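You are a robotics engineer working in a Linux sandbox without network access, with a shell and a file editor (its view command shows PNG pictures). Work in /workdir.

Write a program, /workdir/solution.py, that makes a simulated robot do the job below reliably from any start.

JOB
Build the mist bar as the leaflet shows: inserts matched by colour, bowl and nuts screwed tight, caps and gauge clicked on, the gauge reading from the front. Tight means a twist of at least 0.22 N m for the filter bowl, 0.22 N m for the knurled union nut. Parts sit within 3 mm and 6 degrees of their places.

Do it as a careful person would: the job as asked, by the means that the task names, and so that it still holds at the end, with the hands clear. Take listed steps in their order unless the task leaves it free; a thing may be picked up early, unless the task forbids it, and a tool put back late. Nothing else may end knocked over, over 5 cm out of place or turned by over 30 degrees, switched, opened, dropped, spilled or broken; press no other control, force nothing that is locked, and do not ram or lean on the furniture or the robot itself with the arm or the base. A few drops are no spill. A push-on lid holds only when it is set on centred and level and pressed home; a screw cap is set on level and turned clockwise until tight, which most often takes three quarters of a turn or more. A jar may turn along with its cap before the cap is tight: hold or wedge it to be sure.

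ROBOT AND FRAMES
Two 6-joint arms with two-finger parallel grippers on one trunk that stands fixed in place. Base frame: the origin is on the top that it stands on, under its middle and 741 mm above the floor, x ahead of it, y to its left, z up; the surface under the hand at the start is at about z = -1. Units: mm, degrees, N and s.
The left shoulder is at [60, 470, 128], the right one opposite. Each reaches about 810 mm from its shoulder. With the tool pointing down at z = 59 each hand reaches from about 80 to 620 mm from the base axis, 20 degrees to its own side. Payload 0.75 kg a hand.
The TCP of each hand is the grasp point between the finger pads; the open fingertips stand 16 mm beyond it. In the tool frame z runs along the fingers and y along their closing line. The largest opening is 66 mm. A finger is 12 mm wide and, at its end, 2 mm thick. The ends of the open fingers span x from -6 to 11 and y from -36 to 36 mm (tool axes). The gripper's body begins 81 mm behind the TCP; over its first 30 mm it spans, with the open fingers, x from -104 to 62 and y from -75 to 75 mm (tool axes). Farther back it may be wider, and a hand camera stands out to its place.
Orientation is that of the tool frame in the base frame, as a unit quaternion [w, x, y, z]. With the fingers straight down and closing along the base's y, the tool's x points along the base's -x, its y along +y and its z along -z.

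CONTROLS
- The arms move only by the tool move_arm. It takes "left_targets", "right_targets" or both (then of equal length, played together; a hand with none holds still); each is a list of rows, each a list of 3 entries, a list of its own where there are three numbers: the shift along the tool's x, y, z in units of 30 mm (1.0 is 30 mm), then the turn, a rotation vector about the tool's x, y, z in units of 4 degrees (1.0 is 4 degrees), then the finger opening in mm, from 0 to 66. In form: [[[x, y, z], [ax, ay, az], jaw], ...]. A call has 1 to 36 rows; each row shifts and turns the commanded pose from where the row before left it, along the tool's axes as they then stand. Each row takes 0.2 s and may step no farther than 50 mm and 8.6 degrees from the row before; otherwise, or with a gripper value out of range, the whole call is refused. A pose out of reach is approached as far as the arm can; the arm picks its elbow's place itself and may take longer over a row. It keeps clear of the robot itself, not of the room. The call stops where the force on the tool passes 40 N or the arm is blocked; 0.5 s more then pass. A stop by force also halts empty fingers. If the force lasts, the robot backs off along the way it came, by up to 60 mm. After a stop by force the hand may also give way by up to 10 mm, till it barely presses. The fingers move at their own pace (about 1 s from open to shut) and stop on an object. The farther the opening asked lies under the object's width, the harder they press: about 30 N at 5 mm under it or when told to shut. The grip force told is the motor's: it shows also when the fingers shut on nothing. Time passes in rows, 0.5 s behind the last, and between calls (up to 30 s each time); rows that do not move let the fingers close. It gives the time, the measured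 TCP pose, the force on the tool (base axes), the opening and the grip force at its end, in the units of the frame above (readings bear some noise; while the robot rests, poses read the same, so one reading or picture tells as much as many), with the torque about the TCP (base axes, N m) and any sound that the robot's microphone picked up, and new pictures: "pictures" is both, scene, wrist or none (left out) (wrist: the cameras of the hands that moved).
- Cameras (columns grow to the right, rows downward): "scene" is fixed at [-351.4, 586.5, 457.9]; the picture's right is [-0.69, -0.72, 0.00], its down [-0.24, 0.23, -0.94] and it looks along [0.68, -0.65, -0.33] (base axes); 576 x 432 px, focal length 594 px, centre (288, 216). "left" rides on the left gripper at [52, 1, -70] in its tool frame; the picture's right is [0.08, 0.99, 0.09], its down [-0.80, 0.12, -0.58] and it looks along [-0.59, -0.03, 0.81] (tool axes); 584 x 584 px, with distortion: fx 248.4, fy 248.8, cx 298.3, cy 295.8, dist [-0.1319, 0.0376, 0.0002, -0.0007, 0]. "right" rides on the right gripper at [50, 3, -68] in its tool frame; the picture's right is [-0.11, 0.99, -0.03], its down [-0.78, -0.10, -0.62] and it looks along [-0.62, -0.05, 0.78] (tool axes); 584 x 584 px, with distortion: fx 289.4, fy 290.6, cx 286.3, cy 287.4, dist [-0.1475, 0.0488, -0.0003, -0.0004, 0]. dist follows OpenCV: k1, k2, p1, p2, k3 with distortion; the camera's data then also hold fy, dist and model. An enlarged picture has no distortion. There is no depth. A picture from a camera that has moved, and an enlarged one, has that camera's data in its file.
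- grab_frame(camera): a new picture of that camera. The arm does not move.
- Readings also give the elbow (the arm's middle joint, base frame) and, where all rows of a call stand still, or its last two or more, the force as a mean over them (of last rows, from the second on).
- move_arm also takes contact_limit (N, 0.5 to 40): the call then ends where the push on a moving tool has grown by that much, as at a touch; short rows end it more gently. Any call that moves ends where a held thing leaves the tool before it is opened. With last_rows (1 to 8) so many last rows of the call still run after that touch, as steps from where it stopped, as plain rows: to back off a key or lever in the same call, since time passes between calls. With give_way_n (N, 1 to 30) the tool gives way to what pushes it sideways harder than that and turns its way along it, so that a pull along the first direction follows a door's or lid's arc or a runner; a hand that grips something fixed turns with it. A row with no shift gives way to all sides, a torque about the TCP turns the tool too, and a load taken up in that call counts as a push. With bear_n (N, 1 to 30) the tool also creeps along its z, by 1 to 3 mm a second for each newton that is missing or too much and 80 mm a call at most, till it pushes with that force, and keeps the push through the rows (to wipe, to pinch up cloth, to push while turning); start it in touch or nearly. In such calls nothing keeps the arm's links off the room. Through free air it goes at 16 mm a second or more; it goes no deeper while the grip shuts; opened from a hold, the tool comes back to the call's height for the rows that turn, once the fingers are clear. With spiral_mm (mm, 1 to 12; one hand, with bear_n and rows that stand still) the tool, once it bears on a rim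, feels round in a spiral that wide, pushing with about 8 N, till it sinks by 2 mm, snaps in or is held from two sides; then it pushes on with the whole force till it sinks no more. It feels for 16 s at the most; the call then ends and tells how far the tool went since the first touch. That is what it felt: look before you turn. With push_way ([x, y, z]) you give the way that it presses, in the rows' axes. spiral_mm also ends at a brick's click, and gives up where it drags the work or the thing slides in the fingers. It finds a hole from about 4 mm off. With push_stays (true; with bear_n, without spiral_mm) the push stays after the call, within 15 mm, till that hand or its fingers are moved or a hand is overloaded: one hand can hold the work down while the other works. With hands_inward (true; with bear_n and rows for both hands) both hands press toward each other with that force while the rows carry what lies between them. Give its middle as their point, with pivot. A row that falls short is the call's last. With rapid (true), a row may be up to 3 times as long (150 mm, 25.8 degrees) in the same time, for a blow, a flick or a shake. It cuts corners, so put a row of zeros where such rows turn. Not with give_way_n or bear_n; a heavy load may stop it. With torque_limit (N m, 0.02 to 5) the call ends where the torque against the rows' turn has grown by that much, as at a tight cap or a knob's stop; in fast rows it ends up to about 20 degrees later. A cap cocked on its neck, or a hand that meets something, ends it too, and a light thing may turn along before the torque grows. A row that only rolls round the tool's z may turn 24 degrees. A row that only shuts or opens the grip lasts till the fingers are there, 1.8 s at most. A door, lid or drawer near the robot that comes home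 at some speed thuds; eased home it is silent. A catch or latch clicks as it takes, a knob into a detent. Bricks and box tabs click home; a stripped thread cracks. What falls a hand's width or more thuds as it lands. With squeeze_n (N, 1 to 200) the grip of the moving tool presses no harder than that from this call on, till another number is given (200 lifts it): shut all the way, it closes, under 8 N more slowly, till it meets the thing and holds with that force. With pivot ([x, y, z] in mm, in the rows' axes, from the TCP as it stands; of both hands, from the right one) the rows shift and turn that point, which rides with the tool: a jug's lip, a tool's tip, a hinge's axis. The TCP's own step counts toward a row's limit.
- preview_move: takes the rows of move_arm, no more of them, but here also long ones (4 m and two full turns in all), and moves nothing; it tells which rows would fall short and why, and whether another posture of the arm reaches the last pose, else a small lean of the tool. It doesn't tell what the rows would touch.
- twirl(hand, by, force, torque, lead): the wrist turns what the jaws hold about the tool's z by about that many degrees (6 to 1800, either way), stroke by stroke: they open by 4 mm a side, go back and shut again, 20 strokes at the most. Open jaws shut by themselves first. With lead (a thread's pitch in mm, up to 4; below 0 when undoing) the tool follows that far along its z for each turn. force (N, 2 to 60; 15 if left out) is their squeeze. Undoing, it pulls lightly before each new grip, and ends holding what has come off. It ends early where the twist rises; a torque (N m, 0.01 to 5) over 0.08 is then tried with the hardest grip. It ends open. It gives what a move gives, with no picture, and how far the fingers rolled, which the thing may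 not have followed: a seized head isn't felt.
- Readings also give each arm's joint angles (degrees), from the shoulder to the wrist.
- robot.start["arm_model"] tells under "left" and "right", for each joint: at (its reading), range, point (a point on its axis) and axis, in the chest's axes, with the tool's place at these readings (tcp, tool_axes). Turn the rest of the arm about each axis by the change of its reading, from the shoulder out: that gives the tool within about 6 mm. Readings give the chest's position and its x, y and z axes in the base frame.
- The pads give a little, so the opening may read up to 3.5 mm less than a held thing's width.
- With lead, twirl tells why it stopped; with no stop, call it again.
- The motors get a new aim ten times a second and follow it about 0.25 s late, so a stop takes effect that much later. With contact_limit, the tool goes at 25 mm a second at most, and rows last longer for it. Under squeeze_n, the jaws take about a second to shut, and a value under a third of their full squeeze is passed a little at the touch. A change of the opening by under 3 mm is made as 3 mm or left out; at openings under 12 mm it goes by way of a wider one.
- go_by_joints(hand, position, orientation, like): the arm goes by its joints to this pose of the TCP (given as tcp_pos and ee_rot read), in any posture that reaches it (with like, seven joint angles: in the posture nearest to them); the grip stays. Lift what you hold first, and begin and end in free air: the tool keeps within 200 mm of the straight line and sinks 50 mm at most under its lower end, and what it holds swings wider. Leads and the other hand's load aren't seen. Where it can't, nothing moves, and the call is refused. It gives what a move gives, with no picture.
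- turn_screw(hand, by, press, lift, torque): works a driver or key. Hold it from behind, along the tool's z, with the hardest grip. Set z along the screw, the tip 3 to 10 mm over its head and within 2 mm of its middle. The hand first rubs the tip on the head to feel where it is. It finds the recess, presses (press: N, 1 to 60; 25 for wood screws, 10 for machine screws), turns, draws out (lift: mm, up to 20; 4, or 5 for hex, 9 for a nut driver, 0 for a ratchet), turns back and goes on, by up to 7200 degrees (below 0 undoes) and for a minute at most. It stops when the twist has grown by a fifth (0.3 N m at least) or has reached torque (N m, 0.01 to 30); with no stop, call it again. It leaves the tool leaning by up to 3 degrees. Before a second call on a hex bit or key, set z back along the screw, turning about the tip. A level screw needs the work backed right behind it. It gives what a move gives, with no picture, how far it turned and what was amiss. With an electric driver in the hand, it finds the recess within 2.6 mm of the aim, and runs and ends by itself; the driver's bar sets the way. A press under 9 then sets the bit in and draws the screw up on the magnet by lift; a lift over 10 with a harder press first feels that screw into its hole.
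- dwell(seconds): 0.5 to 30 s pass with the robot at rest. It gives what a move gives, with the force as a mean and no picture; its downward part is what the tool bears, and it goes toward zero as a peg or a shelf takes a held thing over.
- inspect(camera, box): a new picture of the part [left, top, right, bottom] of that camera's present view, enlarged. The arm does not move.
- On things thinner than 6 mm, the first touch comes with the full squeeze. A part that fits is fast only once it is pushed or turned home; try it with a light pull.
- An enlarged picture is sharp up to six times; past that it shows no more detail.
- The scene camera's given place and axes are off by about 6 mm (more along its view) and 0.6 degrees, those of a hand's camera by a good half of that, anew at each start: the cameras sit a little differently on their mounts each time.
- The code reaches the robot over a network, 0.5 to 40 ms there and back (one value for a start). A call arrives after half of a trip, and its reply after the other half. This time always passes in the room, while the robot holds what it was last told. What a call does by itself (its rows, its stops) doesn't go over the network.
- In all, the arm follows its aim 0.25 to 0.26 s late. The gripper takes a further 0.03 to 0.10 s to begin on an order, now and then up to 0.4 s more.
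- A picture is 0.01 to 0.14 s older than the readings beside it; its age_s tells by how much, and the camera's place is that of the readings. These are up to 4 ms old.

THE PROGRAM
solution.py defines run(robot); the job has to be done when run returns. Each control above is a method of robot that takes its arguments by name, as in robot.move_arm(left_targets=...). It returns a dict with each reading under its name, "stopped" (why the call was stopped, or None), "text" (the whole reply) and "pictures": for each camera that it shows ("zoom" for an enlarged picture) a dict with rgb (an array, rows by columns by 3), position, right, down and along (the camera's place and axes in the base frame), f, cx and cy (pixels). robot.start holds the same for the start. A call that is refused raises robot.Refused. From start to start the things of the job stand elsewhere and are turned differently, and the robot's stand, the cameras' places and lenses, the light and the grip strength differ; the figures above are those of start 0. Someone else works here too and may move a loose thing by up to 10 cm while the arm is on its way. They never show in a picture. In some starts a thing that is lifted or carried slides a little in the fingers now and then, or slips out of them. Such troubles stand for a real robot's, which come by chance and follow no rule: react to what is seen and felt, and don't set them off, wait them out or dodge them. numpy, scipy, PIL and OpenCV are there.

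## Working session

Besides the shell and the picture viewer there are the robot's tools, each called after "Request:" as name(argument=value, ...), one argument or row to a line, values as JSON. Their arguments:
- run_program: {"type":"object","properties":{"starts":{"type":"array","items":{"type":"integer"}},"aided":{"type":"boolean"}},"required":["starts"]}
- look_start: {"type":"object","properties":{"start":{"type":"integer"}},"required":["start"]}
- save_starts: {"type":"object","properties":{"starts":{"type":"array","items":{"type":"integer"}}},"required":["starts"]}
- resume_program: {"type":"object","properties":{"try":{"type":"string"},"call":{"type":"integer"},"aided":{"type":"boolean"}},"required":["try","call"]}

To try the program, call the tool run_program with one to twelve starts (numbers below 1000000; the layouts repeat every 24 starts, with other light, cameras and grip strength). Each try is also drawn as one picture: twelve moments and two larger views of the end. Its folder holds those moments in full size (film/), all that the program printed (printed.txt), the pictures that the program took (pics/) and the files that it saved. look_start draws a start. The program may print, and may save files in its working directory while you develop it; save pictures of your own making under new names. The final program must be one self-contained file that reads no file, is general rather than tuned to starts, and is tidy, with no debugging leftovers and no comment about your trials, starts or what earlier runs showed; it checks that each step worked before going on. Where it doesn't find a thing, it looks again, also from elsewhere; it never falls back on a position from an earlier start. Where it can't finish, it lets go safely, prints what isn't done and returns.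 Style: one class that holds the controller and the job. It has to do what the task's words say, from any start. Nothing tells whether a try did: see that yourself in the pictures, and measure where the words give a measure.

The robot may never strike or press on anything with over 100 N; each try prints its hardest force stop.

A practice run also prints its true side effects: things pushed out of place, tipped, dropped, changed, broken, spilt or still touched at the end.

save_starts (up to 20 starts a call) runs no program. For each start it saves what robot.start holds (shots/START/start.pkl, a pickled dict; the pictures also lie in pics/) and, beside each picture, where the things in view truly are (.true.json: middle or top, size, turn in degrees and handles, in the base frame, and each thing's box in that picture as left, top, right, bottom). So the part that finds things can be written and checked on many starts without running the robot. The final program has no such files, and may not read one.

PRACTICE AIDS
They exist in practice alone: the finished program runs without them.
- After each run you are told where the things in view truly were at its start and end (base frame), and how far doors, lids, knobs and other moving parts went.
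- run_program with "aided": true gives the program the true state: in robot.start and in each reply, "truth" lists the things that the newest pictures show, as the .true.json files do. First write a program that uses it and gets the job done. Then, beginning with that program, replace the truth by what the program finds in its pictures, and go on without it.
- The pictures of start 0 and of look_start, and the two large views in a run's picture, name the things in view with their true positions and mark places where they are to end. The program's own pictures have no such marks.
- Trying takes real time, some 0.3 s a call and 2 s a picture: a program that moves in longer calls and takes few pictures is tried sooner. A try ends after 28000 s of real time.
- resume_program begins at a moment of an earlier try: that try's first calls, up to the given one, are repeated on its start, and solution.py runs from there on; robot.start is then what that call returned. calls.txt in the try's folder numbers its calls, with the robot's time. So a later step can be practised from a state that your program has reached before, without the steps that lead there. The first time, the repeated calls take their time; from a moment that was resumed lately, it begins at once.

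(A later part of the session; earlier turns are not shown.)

```bash
cd /workdir && cat src/50_outline* src/60_search*
```

```text
    # ------------------------------------------------------------------ outlines

    def distance_to(self, thing, points):
        local = (points - thing.pose[:3, 3]) @ thing.pose[:3, :3] * (8 / self.scale)
        row = np.clip(local[..., 2] + 160.5, 0, 959).astype(int)
        column = np.minimum(np.hypot(local[..., 0], local[..., 1]) + 0.5, 399).astype(int)
        return distance_map(thing.kind)[row, column] * self.scale

    def creases(self, thing, eye):
        """Points on a thing's rims and on its silhouette from an eye, and the directions of these lines."""
        profile = np.array(SHAPES[thing.kind]) * self.scale
        x, y, z = carried(inverse(thing.pose), eye)
        points, tangents = [], []
        for (r0, z0), (r1, z1) in zip(profile, np.roll(profile, -1, 0)):
            if r0 > 0:
                angles = np.linspace(0, 2 * np.pi, int(8 + 2.5 * r0), endpoint=False)
                points.append(circle(r0, z0, angles))
                tangents.append(circle(1, 0, angles + np.pi / 2))
            cosine = (r0 + (r1 - r0) * (z - z0) / (z1 - z0)) / (np.hypot(x, y) + 1e-6) if z1 > z0 + 1.5 else 1
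            for side in (-1, 1) if abs(cosine) < 1 else ():
                low, high = circle(np.r_[r0, r1], np.r_[z0, z1], np.arctan2(y, x) + side * np.arccos(cosine))
                points.append(np.linspace(low, high, int(3 + (z1 - z0) / 2))[1:-1])
                tangents.append(np.tile(unit(high - low), (len(points[-1]), 1)))
        return carried(thing.pose, np.vstack(points)), np.vstack(tangents) @ thing.pose[:3, :3].T

    def free_mask(self, view):
        """The part of a view that the hand's own fingers leave free."""
        if not hasattr(view, "free"):
            view.free = np.zeros(view.rgb.shape[:2], np.uint8)
            view.free[3:-3, 3:-3] = 1
            for side in (-1, 1):
                pixels = project(view, carried(view.tool, finger_corners(view.jaw, side)))
                pixels = pixels.clip(-9999, 9999).astype(np.int32)
                for k in range(len(FINGER) - 1):
                    cv2.fillConvexPoly(view.free, cv2.convexHull(pixels[k:k + 2].reshape(-1, 2)), 0)
        return view.free

    def in_sight(self, view, points, things=()):
        """Which points a view shows, with the fingers and these things in the way."""
        free = self.free_mask(view)
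        column, row = np.clip(project(view, points).round(), 0, np.array(free.shape[::-1]) - 1).astype(int).T
        seen = free[row, column] > 0
        if len(things):
            near = points[seen, None]
            probes = near + unit(view.pose[:3, 3] - near) * (0.6 + np.arange(24)[:, None] ** 1.5 * 0.7)
            seen[seen] = np.min([self.distance_to(thing, probes).min(1) for thing in things], 0) > -0.2
        return seen

    def edge_scans(self, view, points, tangents, reach):
        """The edge strength across a line at each point, and how many cells it moves as the point moves a mm."""
        pixels = project(view, points)
        along = unit(project(view, points + 0.1 * tangents) - pixels)
        across = along[:, ::-1] * (1, -1)
        cell = max(0.3, reach / SCAN * view.focal / np.linalg.norm(points.mean(0) - view.pose[:3, 3]))
        blur = max(0.8, 0.8 * cell)
        scan = pixels[:, None] + across[:, None] * np.arange(-SCAN, SCAN + 1)[:, None] * cell
        step = max(1.5, 1.5 * blur)
        (left, top), (right, bottom) = np.maximum([scan.min((0, 1)) - 4 * step, scan.max((0, 1)) + 4 * step], 0).astype(int)
        image = cv2.GaussianBlur(np.sqrt(view.rgb[top:bottom, left:right].astype(np.float32) + 8), (0, 0), blur)
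        scan -= left, top

        def tone(ahead, aside):
            where = (scan + (ahead * across + aside * along)[:, None] * step).astype(np.float32)
            return cv2.remap(image, where, None, cv2.INTER_LINEAR, borderMode=cv2.BORDER_REPLICATE)

        a, b, c, d = tone(1, 1.5), tone(1, -1.5), tone(-1, 1.5), tone(-1, -1.5)
        change = np.maximum(0, np.linalg.norm(a + b - c - d, axis=2) - 0.7 * np.linalg.norm(a - b + c - d, axis=2)) / 2
        peak = cv2.dilate(change, np.ones((1, 2 * int(2.5 * step / cell) + 1)))
        strength = change ** 2 / (peak + 0.4) ** 2
        strength[:, [0, -1]] = strength.mean()
        slope = [((project(view, points + 0.1 * axis) - pixels) * across).sum(1) for axis in np.eye(3)]
        return strength, np.array(slope).T * 10 / cell

    def best_change(self, strength, slope):
        """The change, in units of its expected size, that lays most points on edges; and the score there."""
        rows = np.arange(len(strength)) * strength.shape[1]
        flat = strength.ravel()
        slope = slope.astype(np.float32)
        size = slope.shape[1]

        def scores(changes):
            place = np.clip(changes.astype(np.float32) @ slope.T + SCAN, 0, 2 * SCAN - 0.01)
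            cell = place.astype(int)
            low = flat[cell + rows]
            return (low + (flat[cell + rows + 1] - low) * (place - cell)).mean(1) - 0.004 * (changes ** 2).sum(1)

        best = np.zeros((1, size))
        for width, count, keep in ((0.4, 1500, 12), (0.15, 600, 6), (0.07, 300, 3), (0.04, 200, 1), (0.02, 150, 1),
                                   (0.01, 100, 1), (0.004, 100, 1)):
            spread = np.linalg.cholesky(np.linalg.inv(slope.T @ slope / len(slope) / SCAN ** 2 + np.eye(size) / 9))
            changes = np.vstack([best, best[np.arange(count) % len(best)] + self.dice[:count, :size] @ spread.T * width])
            best = changes[np.argsort(-scores(changes))[:keep]]
        return best[0], float(scores(best)[0])

    def fit(self, things, views, freedom, reaches=(6.0, 2.0), hiding=()):
        """Move things as one body till their outlines lie on the views' edges. Returns how well they do.

        Each row of freedom is a shift, a turn about the first thing's middle and a growth, at its expected size.
        """
        score = 0.0
        for reach in reaches:
            middle = self.middle(things[0])
            strengths, slopes = [], []
            for view in views:
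                points, tangents = map(np.vstack, zip(*[self.creases(thing, view.pose[:3, 3]) for thing in things]))
                seen = self.in_sight(view, points, [*things, *hiding, *view.held])
                if seen.sum() >= 12:
                    strength, slope = self.edge_scans(view, points[seen], tangents[seen], reach)
                    lever = points[seen] - middle
                    strengths.append(strength)
                    slopes.append(np.c_[slope, np.cross(lever, slope), (lever * slope).sum(1)] @ freedom.T)
            if not strengths:
                return 0.0
            stride = 1 + sum(map(len, slopes)) // 500
            change, score = self.best_change(np.vstack(strengths)[::stride], np.vstack(slopes)[::stride])
            change = change @ freedom
            rotation, growth = turn(change[3:6]), 1 + change[6]
            for thing in things:
                origin = middle + change[:3] + rotation @ (thing.pose[:3, 3] - middle) * growth
                thing.pose = frame(rotation @ thing.pose[:3, :3], origin)
            self.scale *= growth
        return score

    def height(self, thing):
        return max(z for _, z in SHAPES[thing.kind]) * self.scale

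    def radius(self, thing):
        return max(r for r, _ in SHAPES[thing.kind]) * self.scale

    def middle(self, thing):
        return carried(thing.pose, UP * self.height(thing) / 2)

    # ------------------------------------------------------------------ finding things

    def on_plan(self, view, image):
        """A view's image laid out on the plan of the bench."""
        lens = np.array([[view.focal, 0, view.centre[0]], [0, view.focal, view.centre[1]], [0, 0, 1]])
        grid = np.array([[CELL, 0, PLAN_CORNER[0]], [0, CELL, PLAN_CORNER[1]], [0, 0, self.table], [0, 0, 1]])
        return cv2.warpPerspective(image, lens @ inverse(view.pose)[:3] @ grid, PLAN_SIZE, None,
                                   cv2.WARP_INVERSE_MAP | cv2.INTER_LINEAR, cv2.BORDER_REPLICATE)

    def lay_out(self, views):
        """Put views on the plan, leaving out the fingers, the far room and the known fixtures."""
        for view in views:
            rows, columns = view.rgb.shape[:2]
            steep = rays(view, np.dstack(np.meshgrid(np.linspace(0, columns, 60), np.linspace(0, rows, 60))))[..., 2]
            view.open = self.free_mask(view) * (cv2.resize(steep, (columns, rows)) < -0.45)
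            for points in self.fixtures:
                points = points[carried(inverse(view.pose), points)[:, 2] > 20]
                if len(points):
                    cv2.fillConvexPoly(view.open, cv2.convexHull(project(view, points).astype(np.int32)), 0)
            blur = 0.4 * CELL * view.focal / (view.pose[2, 3] - self.table)
            view.plan = self.on_plan(view, cv2.GaussianBlur(view.rgb, (0, 0), blur))
            view.covers, view.tones = self.on_plan(view, view.open * 255), {}

    def tone_map(self, views, tone, height, unseen=0.0):
        """For each cell at a height over the bench, how far the views agree that it has a tone."""
        total = np.zeros(PLAN_SIZE[::-1] + (2,), np.float32) + np.float32([90 * unseen, 90])
        for view in views:
            if tone not in view.tones:
                view.tones[tone] = np.dstack([tone_of(tone, view.plan) * view.covers, view.covers]).astype(np.uint8)
            part = height / (view.pose[2, 3] - self.table)
            lift = np.c_[np.eye(2) * (1 - part), (view.pose[:2, 3] - PLAN_CORNER) / CELL * part]
            weight = np.float32(view.focal / (view.pose[2, 3] - self.table)) ** 2
            total += cv2.warpAffine(view.tones[tone], lift, PLAN_SIZE) * weight
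        return total[..., 0] / total[..., 1]

    def cell_place(self, row, column, height=0.0):
        return np.r_[PLAN_CORNER + CELL * np.array([column, row]), self.table + height]

    def best_views(self, views, place, count=4):
        """The views that show a place largest."""
        def worth(view):
            pixels = project(view, place + box_corners([-8] * 3, [8] * 3)).round()
            column, row = np.clip(pixels, 0, np.array(view.open.shape[::-1]) - 1).astype(int).T
            return (view.open[row, column].mean() - 0.7) * view.focal / np.linalg.norm(view.pose[:3, 3] - place)
        return sorted([view for view in views if worth(view) > 0], key=worth, reverse=True)[:count]

    def find_bar(self, views):
        """Find the row of three coloured rings, and from it the bar's pose and the size of the kit."""
        rings = []
        for tone in TONES["insert"]:
            answer = cv2.filter2D(self.tone_map(views, tone, 47), -1, stencil("nut", 1.07, 0, 0))
            rings.append([(tone, self.cell_place(*cell)) for cell in peaks(answer, 5, 0.1)])
        best = 0.3
        for trio in product(*rings):
            for (first, a), (second, b), (third, c) in permutations(trio):
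                self.scale = np.linalg.norm(c - a) / (NECKS[4][1] - NECKS[2][1])
                if abs(self.scale - 1) > 0.15 or np.linalg.norm((a + c) / 2 - b) > 7:
                    continue
                heading = about_z(np.arctan2(*(c - a)[1::-1]))
                necks = [Record(kind=kind, tone=tone, parts=[],
                                pose=frame(heading, b + heading[:, 0] * (x - NECKS[3][1]) * self.scale))
                         for (kind, x), tone in zip(NECKS, (None, None, first, second, third))]
                score = self.fit(necks[2:] + necks[:2], views, freedoms((3, 3, 3), (0, 0, 0.02), 0.02), (8, 3, 1.5))
                if score > best:
                    best, self.necks, scale = score, necks, self.scale
        self.scale = scale if self.necks else 1.0
        return bool(self.necks)

    def find_rectangle(self, pale, sizes, yaws, place, distance):
        """The pose and size of the rectangle, within some distance of a place, that stands out most on a map."""
        best, cell, half = Record(score=-np.inf), 4.0, 180
        offsets = (np.arange(2 * half) - half) * cell
        far = np.hypot(*np.meshgrid(offsets, offsets)) > distance
        for yaw in yaws:
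            axes = about_z(yaw)[:2, :2]
            sampling = np.c_[axes * cell, place[:2] - PLAN_CORNER - axes.sum(1) * half * cell] / CELL
            turned = cv2.warpAffine(pale, sampling, (2 * half, 2 * half), flags=cv2.WARP_INVERSE_MAP | cv2.INTER_LINEAR)
            for size in sizes:
                cells = (np.array(size) / cell / 2).astype(int) * 2 + 1
                inner, outer = (cv2.boxFilter(turned, -1, tuple(cells + extra), normalize=False) for extra in (0, 8))
                answer = inner / cells.prod() - (outer - inner) / ((cells + 8).prod() - cells.prod()) - far
                row, column = np.unravel_index(answer.argmax(), answer.shape)
                if answer[row, column] > best.score:
                    middle = np.r_[place[:2] + axes @ offsets[[column, row]], self.table]
                    best = Record(score=answer[row, column], pose=frame(about_z(yaw), middle), size=np.array(size))
        return best

    def find_furniture(self, views):
        """Find the leaflet's stand behind the bar and the two boards, and note all that stands fixed."""
        pale = self.tone_map(views, "pale", 6, unseen=0.5)
        bar = self.necks[2].pose
        yaws = np.arctan2(bar[1, 0], bar[0, 0]) + np.arange(-30, 31, 1.5) * DEG
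        sizes = [(width, 0.46 * width) for width in range(364, 490, 16)]
        stand = self.find_rectangle(pale, sizes, yaws, carried(bar, (0, 330, 0)), 200)
        width, depth = stand.size
        ridge = (0.365 * width - depth / 2, min(0.64 * width, 295))
        section = np.vstack([np.linspace((side * (depth / 2 + 4), 0), ridge, 24) for side in (-1, 1)])
        tent = [(x, y, z) for x in np.linspace(-1, 1, 32) * (width / 2 + 5) for y, z in section]
        self.fixtures = [carried(stand.pose, tent)]
        self.fixtures += [carried(self.necks[0].pose, box_surface(*box, 4) * self.scale) for box in BAR_BOXES]
        self.fixtures += [lathe(ARM_BASE, 10) + arm.shoulder * (1, 1, 0) for arm in self.arms.values()]
        mast = lathe([(22, 110), (26, 500)], 10)
        self.fixtures += [lathe(MAST_BASE, 6), mast - np.outer(mast[:, 2] - 110, (MAST_LEAN, 0, 0))]
        cells = PLAN_CORNER + CELL * np.dstack(np.meshgrid(*map(np.arange, PLAN_SIZE)))
        self.in_reach = np.any([np.linalg.norm(cells - arm.shoulder[:2], axis=2) < 730 for arm in self.arms.values()], 0)
        self.in_reach &= np.linalg.norm(cells - bar[:2, 3], axis=2) < 640
        for size in BOARD_SIZES:
            board = self.find_rectangle(pale, [np.array(size) * self.scale], np.arange(0, 180, 2) * DEG, bar[:3, 3], 560)
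            board.corners = carried(board.pose, box_corners(np.r_[-board.size / 2, 0], np.r_[board.size / 2, 0]))
            cv2.fillConvexPoly(pale, cv2.convexHull(((board.corners[:, :2] - PLAN_CORNER) / CELL).astype(np.int32)), 0)
            self.boards.append(board)
        self.on_boards = self.floor(np.dstack([cells, 0 * self.in_reach])) > self.table

    def floor(self, points, margin=3.0):
        """The height of the bench, or of a board on it, under points."""
        on_board = [(np.abs(carried(inverse(board.pose), points)[..., :2]) < board.size / 2 + margin).all(-1)
                    for board in self.boards]
        return self.table + np.any(on_board, 0) * BOARD_TOP * self.scale

    def resting(self, kind, tone, tilt, yaw, place):
        """A part that rests with its middle over a place."""
        thing = Record(kind=kind, tone=tone, pose=frame(about_z(yaw) @ about_y(tilt)))
        radii, heights = np.array(SHAPES[kind]).T * self.scale
        lowest = (heights * np.cos(tilt) - radii * np.sin(tilt)).min()
        thing.pose[:3, 3] = place - self.middle(thing) * (1, 1, 0) - UP * lowest
        return thing

    def guesses(self, views, kind, tone, tilt, count):
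        """Parts at the places where the views agree on the right tone in the right shape."""
        lying = 0 < tilt < np.pi
        level = self.middle(self.resting(kind, tone, tilt, 0, np.zeros(3)))[2] if tilt else TELLTALE[kind] * self.scale
        choices, answers = [], []
        for support in np.array([0, BOARD_TOP, HOLDER_TOP][:3 if kind in ("seal", "gauge") else 2]) * self.scale:
            tones, likely = self.tone_map(views, tone, support + level), 0.6 + 0.4 * (self.on_boards == (support > 0))
            for yaw in np.arange(0, np.pi, np.pi / 10) if lying else [0]:
                choices.append((support, yaw))
                answers.append(cv2.filter2D(tones, -1, stencil(kind, self.scale, tilt, yaw)) * likely)
        answers = np.array(answers) * self.in_reach
        for row, column in peaks(answers.max(0), count, 0.08):
            order = np.argsort(-answers[:, row, column])
            support, yaw = choices[order[0]]
            turns = 1 if not lying else 2 if kind in ("riser", "screen") else 8
            for extra in np.arange(turns) * 2 * np.pi / turns:
                guess = self.resting(kind, tone, tilt, yaw + extra, self.cell_place(row, column, support))
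                guess.likeness = answers[order[0], row, column]
                yield guess

    def overlap(self, a, b):
        """Whether two things claim the same room."""
        for one, another in ((a, b), (b, a)):
            x, y, z = carried(inverse(one.pose), carried(another.pose, np.outer([.1, .3, .5, .7, .9], UP) * self.height(another))).T
            if np.any((np.hypot(x, y) < self.radius(one) + 0.4 * self.radius(another)) & (z > -3) & (z < self.height(one) + 3)):
                return True
        return False

    def placed(self, but=None):
        """The necks, and the parts that rest at a known place."""
        held = [arm.load for arm in self.arms.values()] + [but]
        return self.necks + [part for part in self.parts
                             if part.pose is not None and not any(part is other for other in held)]

    @staticmethod
    def resting_freedom(part, shift, yaw):
        """How a resting part's pose may be off: one that lies may also be turned."""
        x, y, z = part.pose[:3, 2]
        return freedoms(shift, (0, 0.6 * yaw, yaw) if abs(z) < 0.9 else (0, 0, 0), axes=about_z(np.arctan2(y, x)))

    def doubt(self, guess):
        """What counts against a guess: that it doesn't stand, and that such a part was missed there before."""
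        misses = sum(np.linalg.norm(self.middle(guess) - place) < 15 for kind, place in self.misses if kind == guess.kind)
        return 0.03 * misses ** 2 + 0.06 * (guess.pose[2, 2] < 0.9)

    def weigh(self, views, guess):
        """Fit a guess to the views and note how much it is worth."""
        best = self.best_views(views, self.middle(guess))
        score = self.fit([guess], best, self.resting_freedom(guess, (4, 4, 4), 0.2), (8, 4, 2))
        guess.worth = score + 0.3 * guess.likeness - 0.08 * (len(best) < 2) - self.doubt(guess)
        return guess

    def confirm(self, guess, rivals):
        """Whether a closer picture bears out a doubtful guess, in its own pose or that of a rival at the same place."""
        place = self.middle(guess)
        view = self.look(self.point_at(place, 150, 0, 0), [guess], 16)
        upright = [self.resting(guess.kind, guess.tone, 0, 0, np.r_[place[:2], self.floor(place)] + offset)
                   for offset in circle(6, 0, np.arange(5) * 72 * DEG)]
        trials = [(other.pose, self.resting_freedom(other, (4, 4, 2), 0.15), 8, self.doubt(other))
                  for other in rivals + upright]
        return self.refit(guess, view, trials, 0.4)

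    def take_stock(self, views):
        """Look in these views for the parts whose place isn't known: first for standing ones, then in any pose."""
        def missing():
            return {(part.kind, part.tone): part for part in self.parts if part.pose is None}

        def wanted(guess):
            return (guess.kind, guess.tone) in missing() and not any(self.overlap(guess, thing) for thing in self.placed())

        found = []
        for tilts, looks in ((slice(1), 0), (slice(1, None), 8)):
            found += [self.weigh(views, guess) for kind, tone in missing() for tilt in RESTS[kind][tilts]
                      for guess in self.guesses(views, kind, tone, tilt * DEG, 5 if tilt else 20 if kind == "cap" else 8)
                      if wanted(guess)]
            for guess in sorted(found, key=lambda guess: -guess.worth):
                if wanted(guess) and looks and 0.28 < guess.worth <= 0.58:
                    rivals = [other for other in found if (other.kind, other.tone) == (guess.kind, guess.tone)
                              and np.linalg.norm(self.middle(other) - self.middle(guess)) < 18]
                    for other in rivals:
                        other.worth = 0
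                    guess.worth, looks = float(self.confirm(guess, rivals)), looks - 1
                if wanted(guess) and guess.worth > 0.58:
                    missing()[guess.kind, guess.tone].pose = guess.pose

    def point_at(self, place, distance, lean, sway):
        """Point the nearer hand at a place, from this distance or from as much farther as keeps it clear."""
        arm = min(self.arms.values(), key=lambda arm: np.linalg.norm(arm.shoulder - place))
        x, y, _ = place - arm.shoulder
        lean += np.interp(np.hypot(x, y), (150, 450, 650), (-14, 0, 24))
        rotation = self.outlook(arm, -arm.side * np.arctan2(y, x) / DEG, 0, 0, lean, sway)[:3, :3]
        poses = [frame(rotation, place - rotation @ (10 - 0.15 * back, 0, back)) for back in np.arange(distance, 480, 40)]
        arm.jaw, obstacles = 66.0, self.obstacles()
        clear = (pose for pose in poses if self.clearance(arm, self.reachable(arm, pose), arm.jaw, obstacles) > 20)
        self.travel(arm, next(clear, poses[-1]))
        return arm

    def look_around(self, place, span):
        """Views of a patch of the bench from three sides."""
        rim = place + circle(span, 20, np.arange(12) * np.pi / 6)
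        views = [self.snap(self.point_at(place, 1.8 * span, *slant), rim) for slant in ((0, 20), (18, 0), (0, -20))]
        self.lay_out(views)
        return views

    def survey(self):
        """Picture the bench from above, calibrate the arms and find the bar, the furniture and the parts."""
        for arm in self.arms.values():
            self.swing(arm, [self.reachable(arm, self.raised(self.tool(arm), TRAVEL_HEIGHT)), self.parking(arm)])
        for change in np.array([(0, 0, 0, 0, 0), (8, -25, 30, 3, 0), (-7, -45, -30, 5, 0)]):
            for arm in self.arms.values():
                arm.jaw = 0.0
                for outlook in SURVEY + change:
                    self.swing(arm, [self.reachable(arm, self.outlook(arm, *outlook))])
                    self.survey_views.append(self.snap(arm))
                self.swing(arm, [self.parking(arm)])
            if self.calibrate() < 1.0:
                levels = self.landmarks[:, 2]
                self.table = float(np.median(levels[np.abs(levels + 4) < 12]))
                self.lay_out(self.survey_views)
                if self.find_bar(self.survey_views):
                    break
        else:
            raise RuntimeError("the bar isn't found")
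        self.find_furniture(self.survey_views)
        self.lay_out(self.survey_views)
        views = list(self.survey_views)
        for board in self.boards[::-1]:
            views += self.look_around(board.pose[:3, 3], 135)
        self.take_stock(views)

    def search(self, kind):
        """Look for missing parts of a kind: around where one was seen last, then all over the bench."""
        def missing():
            return any(part.kind == kind and part.pose is None for part in self.parts)

        last = [place * (1, 1, 0) for missed, place in self.misses if missed == kind][-1:]
        ring = [place + offset for place in last for offset in circle(170, 0, np.arange(4) * np.pi / 2)]
        bench = [carried(self.necks[2].pose, (x, y, 0)) for x in (0, 220, 440, -220, -440) for y in (-130, 110)]
        for place, span in [(place, 135) for place in last] + [(place, 170) for place in ring + bench]:
            if missing():
                self.take_stock(self.look_around(place, span))
        if missing():
            raise LookupError(f"a {kind} isn't found")
```

```bash
cd /workdir && cat src/70_plan*
```

```text
    # ------------------------------------------------------------------ keeping clear

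    def obstacles(self, but=None):
        """Points on all that stands on the bench."""
        return np.vstack(self.fixtures + [carried(thing.pose, skin(thing.kind) * self.scale) for thing in self.placed(but)])

    def clearance(self, arm, q, jaw, obstacles, loaded=False):
        """How far the hand, the forearm and perhaps the load keep from obstacles and the bench, beyond a margin."""
        tool, joints, _ = arm_chain(arm.shoulder, q + self.joint_error(arm, q))
        local = (obstacles - tool[:3, 3]) @ tool[:3, :3]
        body = local[(local[:, 2] < -30) & (np.abs(local[:, 1]) < 120)]
        near = local[(local[:, 2] < 110) & (np.abs(local[:, 0]) < 80) & (np.abs(local[:, 1]) < 100)]
        gaps = [np.maximum(low - body, body - high).max(1) - 5 for low, high in HAND_BOXES]
        x, y, z = near[:, 0], np.abs(near[:, 1]) - jaw / 2, near[:, 2]
        levels, *faces = np.array(FINGER[::-1]).T
        back, front, inner, outer = (np.interp(z, levels, face) for face in faces)
        gaps.append(np.max([back - x, x - front, inner - y, y - outer, z - 16, -80 - z], 0) - 2.5)
        high = obstacles[obstacles[:, 2] > min(joints[2:4, 2]) - 90] - joints[2]
        forearm = unit(joints[3] - joints[2])
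        gaps.append(np.linalg.norm(high - np.outer(np.clip(high @ forearm, 0, FOREARM), forearm), axis=1) - 45)
        for corners, margin in ((finger_corners(jaw, 1), 0), (finger_corners(jaw, -1), 0), (HAND_CORNERS, 6)):
            corners = carried(tool, corners.reshape(-1, 3))
            gaps.append(corners[:, 2] - self.floor(corners) - margin)
        if loaded and arm.load:
            x, y, z = carried(inverse(arm.grip), near).T
            gaps.append(np.max([np.hypot(x, y) - self.radius(arm.load), -z, z - self.height(arm.load)], 0) - 2.5)
        return np.concatenate(gaps + [[30.0]]).min()

    @staticmethod
    def raised(pose, height):
        return shifted(pose, UP * max(0.0, height - pose[2, 3]))

    def reachable(self, arm, pose):
        """Motor angles for a pose, drawn in toward the shoulder and leaned as far as the arm needs."""
        inward = unit((arm.shoulder - pose[:3, 3]) * (1, 1, 0))
        for drawn in range(0, 400, 8):
            q = self.motors_for(arm, shifted(pose, inward * drawn))
            if q[2] > JOINT_LOW[2]:
                break
        return np.clip(q, JOINT_LOW, JOINT_HIGH)

    def parking(self, arm):
        return self.reachable(arm, self.outlook(arm, 0, 260, 0, 0, 0))

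    def route_room(self, arm, route, obstacles):
        """The least room along a route, where more is asked the farther the tool is from both of its ends."""
        corners = [arm.aim] + route
        path = np.vstack([np.linspace(a, b, int(np.abs((b - a) * (1, 1, 1, 1, 1, 0.3)).max() / (2.5 * DEG)) + 2)
                          for a, b in zip(corners[:-1], corners[1:])])
        places = np.array([arm_chain(arm.shoulder, q)[0][:3, 3] for q in path])
        asked = np.clip(0.3 * np.linalg.norm(places[:, None] - places[[0, -1]], axis=2).min(1), 0, 22)
        jaw = max(self.opening(arm), arm.jaw)
        room = np.array([self.clearance(arm, q, jaw, obstacles, loaded=True) for q in path]) - asked
        return room.min() - min(room[0], room[-1], 6)

    def route_to(self, arm, end):
        """Swing to motor angles by the lowest route that keeps clear."""
        obstacles, best = self.obstacles(), (-np.inf, None)
        ends = self.tool(arm), self.tool_at(arm, end)
        for height in (0, 150, 195, 240, 290, 350, 400):
            route = [self.reachable(arm, self.raised(pose, height)) for pose in ends if pose[2, 3] < height] + [end]
            room = self.route_room(arm, route, obstacles)
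            if room > best[0] + 0.5:
                best = room, route
            if room > -1:
                break
        self.swing(arm, best[1], np.interp(np.linalg.norm((ends[1] - ends[0])[:3, 3]), (50, 150), (15, 40)))

    def park(self, arm):
        if np.abs(self.joints(arm) - self.parking(arm)).max() > 8 * DEG:
            self.route_to(arm, self.parking(arm))

    def travel(self, arm, goal):
        """Bring one hand to a pose, or as near as it gets, with the other one out of the way."""
        self.park(self.other(arm))
        self.route_to(arm, self.reachable(arm, goal))

    # ------------------------------------------------------------------ choosing grips

    def width(self, part):
        return HANDLING[part.kind].width * self.scale

    def grip_on(self, part, tilt, spin):
        """A part's pose in the tool frame, with the hand tilted against its axis and spun about it."""
        how, rotation = HANDLING[part.kind], about_y(np.pi + tilt * DEG)
        depth = 8 if part.kind == "bowl" else 12 if abs(tilt) < 30 else 13.5
        origin = (PINCH[0], 0, depth) - rotation @ (0, how.aside, how.pinch) * self.scale
        return frame(rotation @ about_z(-spin), origin)

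    @staticmethod
    def backed(tool, distance):
        """A tool pose drawn back upward, square to the fingers' closing line."""
        return shifted(tool, unit(UP - tool[:3, 1] * tool[2, 1]) * distance)

    def awkwardness(self, arm, tool, jaw, rise, obstacles):
        """A cost for coming down to a tool pose from some way above it: for little room, and for joints near their ends."""
        if tool[2, 2] > -0.45 or abs(tool[2, 1]) > 0.55:
            return np.inf
        ends = [self.motors_for(arm, self.backed(tool, back)) for back in (0, rise)]
        slack = min(np.minimum(q - JOINT_LOW, JOINT_HIGH - q).min() for q in ends) / DEG
        room = np.inf
        for q in np.linspace(*ends, int(rise / 30) + 2) if slack > 0 else ():
            room = min(room, self.clearance(arm, q, jaw, obstacles))
            if room < -1.5:
                break
        if slack <= 0 or room < -1.5:
            return np.inf
        return (np.interp(room, (-1.5, 0, 2, 10), (25, 6, 2, 0)) + np.interp(slack, (0, 5, 20), (8, 3, 0))
                + 15 * abs(tool[2, 1]) + abs(ends[0][3]) + 0.2 * abs(ends[0][5]))

    def spin_costs(self, arm, part, pose, tilt, rise):
        """The awkwardness of holding a part at a pose, for each of the spins."""
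        obstacles = self.obstacles(but=part)
        obstacles = obstacles[np.linalg.norm(obstacles[:, :2] - pose[:2, 3], axis=1) < 130 + 1.3 * obstacles[:, 2] + abs(tilt)]
        tools = [pose @ inverse(self.grip_on(part, tilt, spin)) for spin in SPINS]
        return np.array([self.awkwardness(arm, tool, self.width(part) + 8, rise, obstacles) for tool in tools])

    def seat_of(self, part, neck):
        """A part's pose when it has been set on its neck."""
        return neck.pose @ frame(about_z(NEEDLE), UP * HANDLING[part.kind].seat * self.scale)

    def free_spots(self, part):
        """Bare places on the bench where a part can be set down: in easy reach of either arm, and of both."""
        obstacles, shoulders = self.obstacles(but=part), np.array([arm.shoulder[:2] for arm in self.arms.values()])
        spots = np.array(list(product(np.arange(-100, 620, 12.0), np.arange(-480, 481, 12.0), [self.table])))
        bench = Delaunay(np.vstack([obstacles[obstacles[:, 2] < 5], *[board.corners for board in self.boards]])[:, :2])
        spots = spots[(bench.find_simplex(spots[:, :2]) >= 0) & (self.floor(spots, self.radius(part) + 20) <= self.table)]
        room = cKDTree(obstacles[:, :2]).query(spots[:, :2])[0] - self.radius(part)
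        costs = np.interp(room, (10, 25, 70), (500, 40, 0)) + 0.04 * np.linalg.norm(spots - part.pose[:3, 3], axis=1)
        strain = np.interp(np.linalg.norm(spots[:, None, :2] - shoulders, axis=2), (150, 330, 450, 560, 900),
                           (60, 0, 0, 25, 400))
        chosen = []
        for reach in 2 * [*strain.T, strain.sum(1)]:
            chosen.append(spots[np.argmin(costs + reach)])
            costs += 30 * (np.linalg.norm(spots - chosen[-1], axis=1) < 70)
        return chosen

    def cheapest_move(self, part, poses, tilts, rise):
        """The first move on the cheapest way of a part from the first of these poses to the last, by way of the others."""
        rises = [30] * (len(poses) - 1) + [rise]
        costs, moves = np.full((len(poses), len(poses)), np.inf), {}
        for arm, tilt in product(self.arms.values(), tilts):
            spins = [self.spin_costs(arm, part, pose, tilt, up) for pose, up in zip(poses, rises)
                     if pose is not poses[-1] or tilt in FITTING_TILTS]
            for (i, take), (j, give) in permutations(enumerate(spins), 2):
                a, b = [(take + give).argmin()] * 2 if part.kind == "gauge" else (take.argmin(), give.argmin())
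                cost = 25 + take[a] + give[b] + 0.4 * min(abs(tilt), 25)
                if cost < costs[i, j]:
                    costs[i, j] = cost
                    moves[i, j] = Record(arm=arm, grip=self.grip_on(part, tilt, SPINS[a]), last=j == len(poses) - 1,
                                         goal=poses[j] @ frame(about_z(SPINS[b] - SPINS[a])))
        totals, onward = dijkstra(np.where(np.isfinite(costs), costs, 0).T.copy(), indices=len(poses) - 1,
                                  return_predecessors=True)
        return totals[0], moves.get((0, onward[0]))

    def plan_move(self, part, neck):
        """The next move of a part toward its neck: straight there if a hand can, else to a better pose on the bench."""
        how, seat = HANDLING[part.kind], self.seat_of(part, neck)
        seat = shifted(seat, UP * (RELEASE.get(part.kind, how.seat) - how.seat) * self.scale)
        rise = neck.pose[2, 3] + how.meets[0] * self.scale + 14 - seat[2, 3]
        for tilts, enough in (([0], 36), (FITTING_TILTS, 56)):
            cost, move = self.cheapest_move(part, [part.pose, seat], tilts, rise)
            if cost < enough:
                return move
        spots = self.free_spots(part)
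        standing = [self.resting(part.kind, part.tone, 0, 2.0 * k, spot) for k, spot in enumerate(spots)]
        lying = [self.resting(part.kind, part.tone, tilt * DEG, np.arctan2(*(arm.shoulder - spot)[1::-1]) + yaw, spot)
                 for tilt in RESTS[part.kind][1:2] for arm, spot in zip(self.arms.values(), spots) for yaw in (2.2, np.pi, -2.2)]
        upright = part.pose[2, 2] > 0.95
        for rests, tilts, enough in ((standing, FITTING_TILTS + ([] if upright else TURNING_TILTS[:6]), 95),
                                     (standing + lying, FITTING_TILTS + TURNING_TILTS, np.inf)):
            cost, move = self.cheapest_move(part, [part.pose] + [rest.pose for rest in rests] + [seat], tilts, rise)
            if cost < enough:
                return move
        raise RuntimeError(f"no hand can take the {part.kind} where it is")

    def plan_strokes(self, part, present):
        """The arm, the tilt, and the first and last spin of the longest clockwise stroke that keeps clear."""
        best = Record(worth=0)
        for tilt, arm in product(FITTING_TILTS, (present, self.other(present))):
            if best.worth > 17 - 0.7 * abs(tilt):
                break
            costs = self.spin_costs(arm, part, part.pose, tilt, 20)
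            rolls = [self.motors_for(arm, part.pose @ inverse(self.grip_on(part, tilt, spin)))[5] for spin in SPINS]
            for first, length in product(range(len(SPINS)), range(3, 25)):
                run = first - np.arange(length + 1)
                worth = (min(length, 9) + 0.3 * length + 10) - 0.7 * abs(tilt) - costs[run].max()
                if worth > best.worth and np.abs(np.diff(np.take(rolls, run))).max() < 1:
                    best = Record(worth=worth, arm=arm, tilt=tilt, spins=SPINS[first] - np.array([0, length * SPINS[1]]))
        if not best.worth:
            raise RuntimeError(f"no hand has room to turn the {part.kind}")
        return best.arm, best.tilt, best.spins
```

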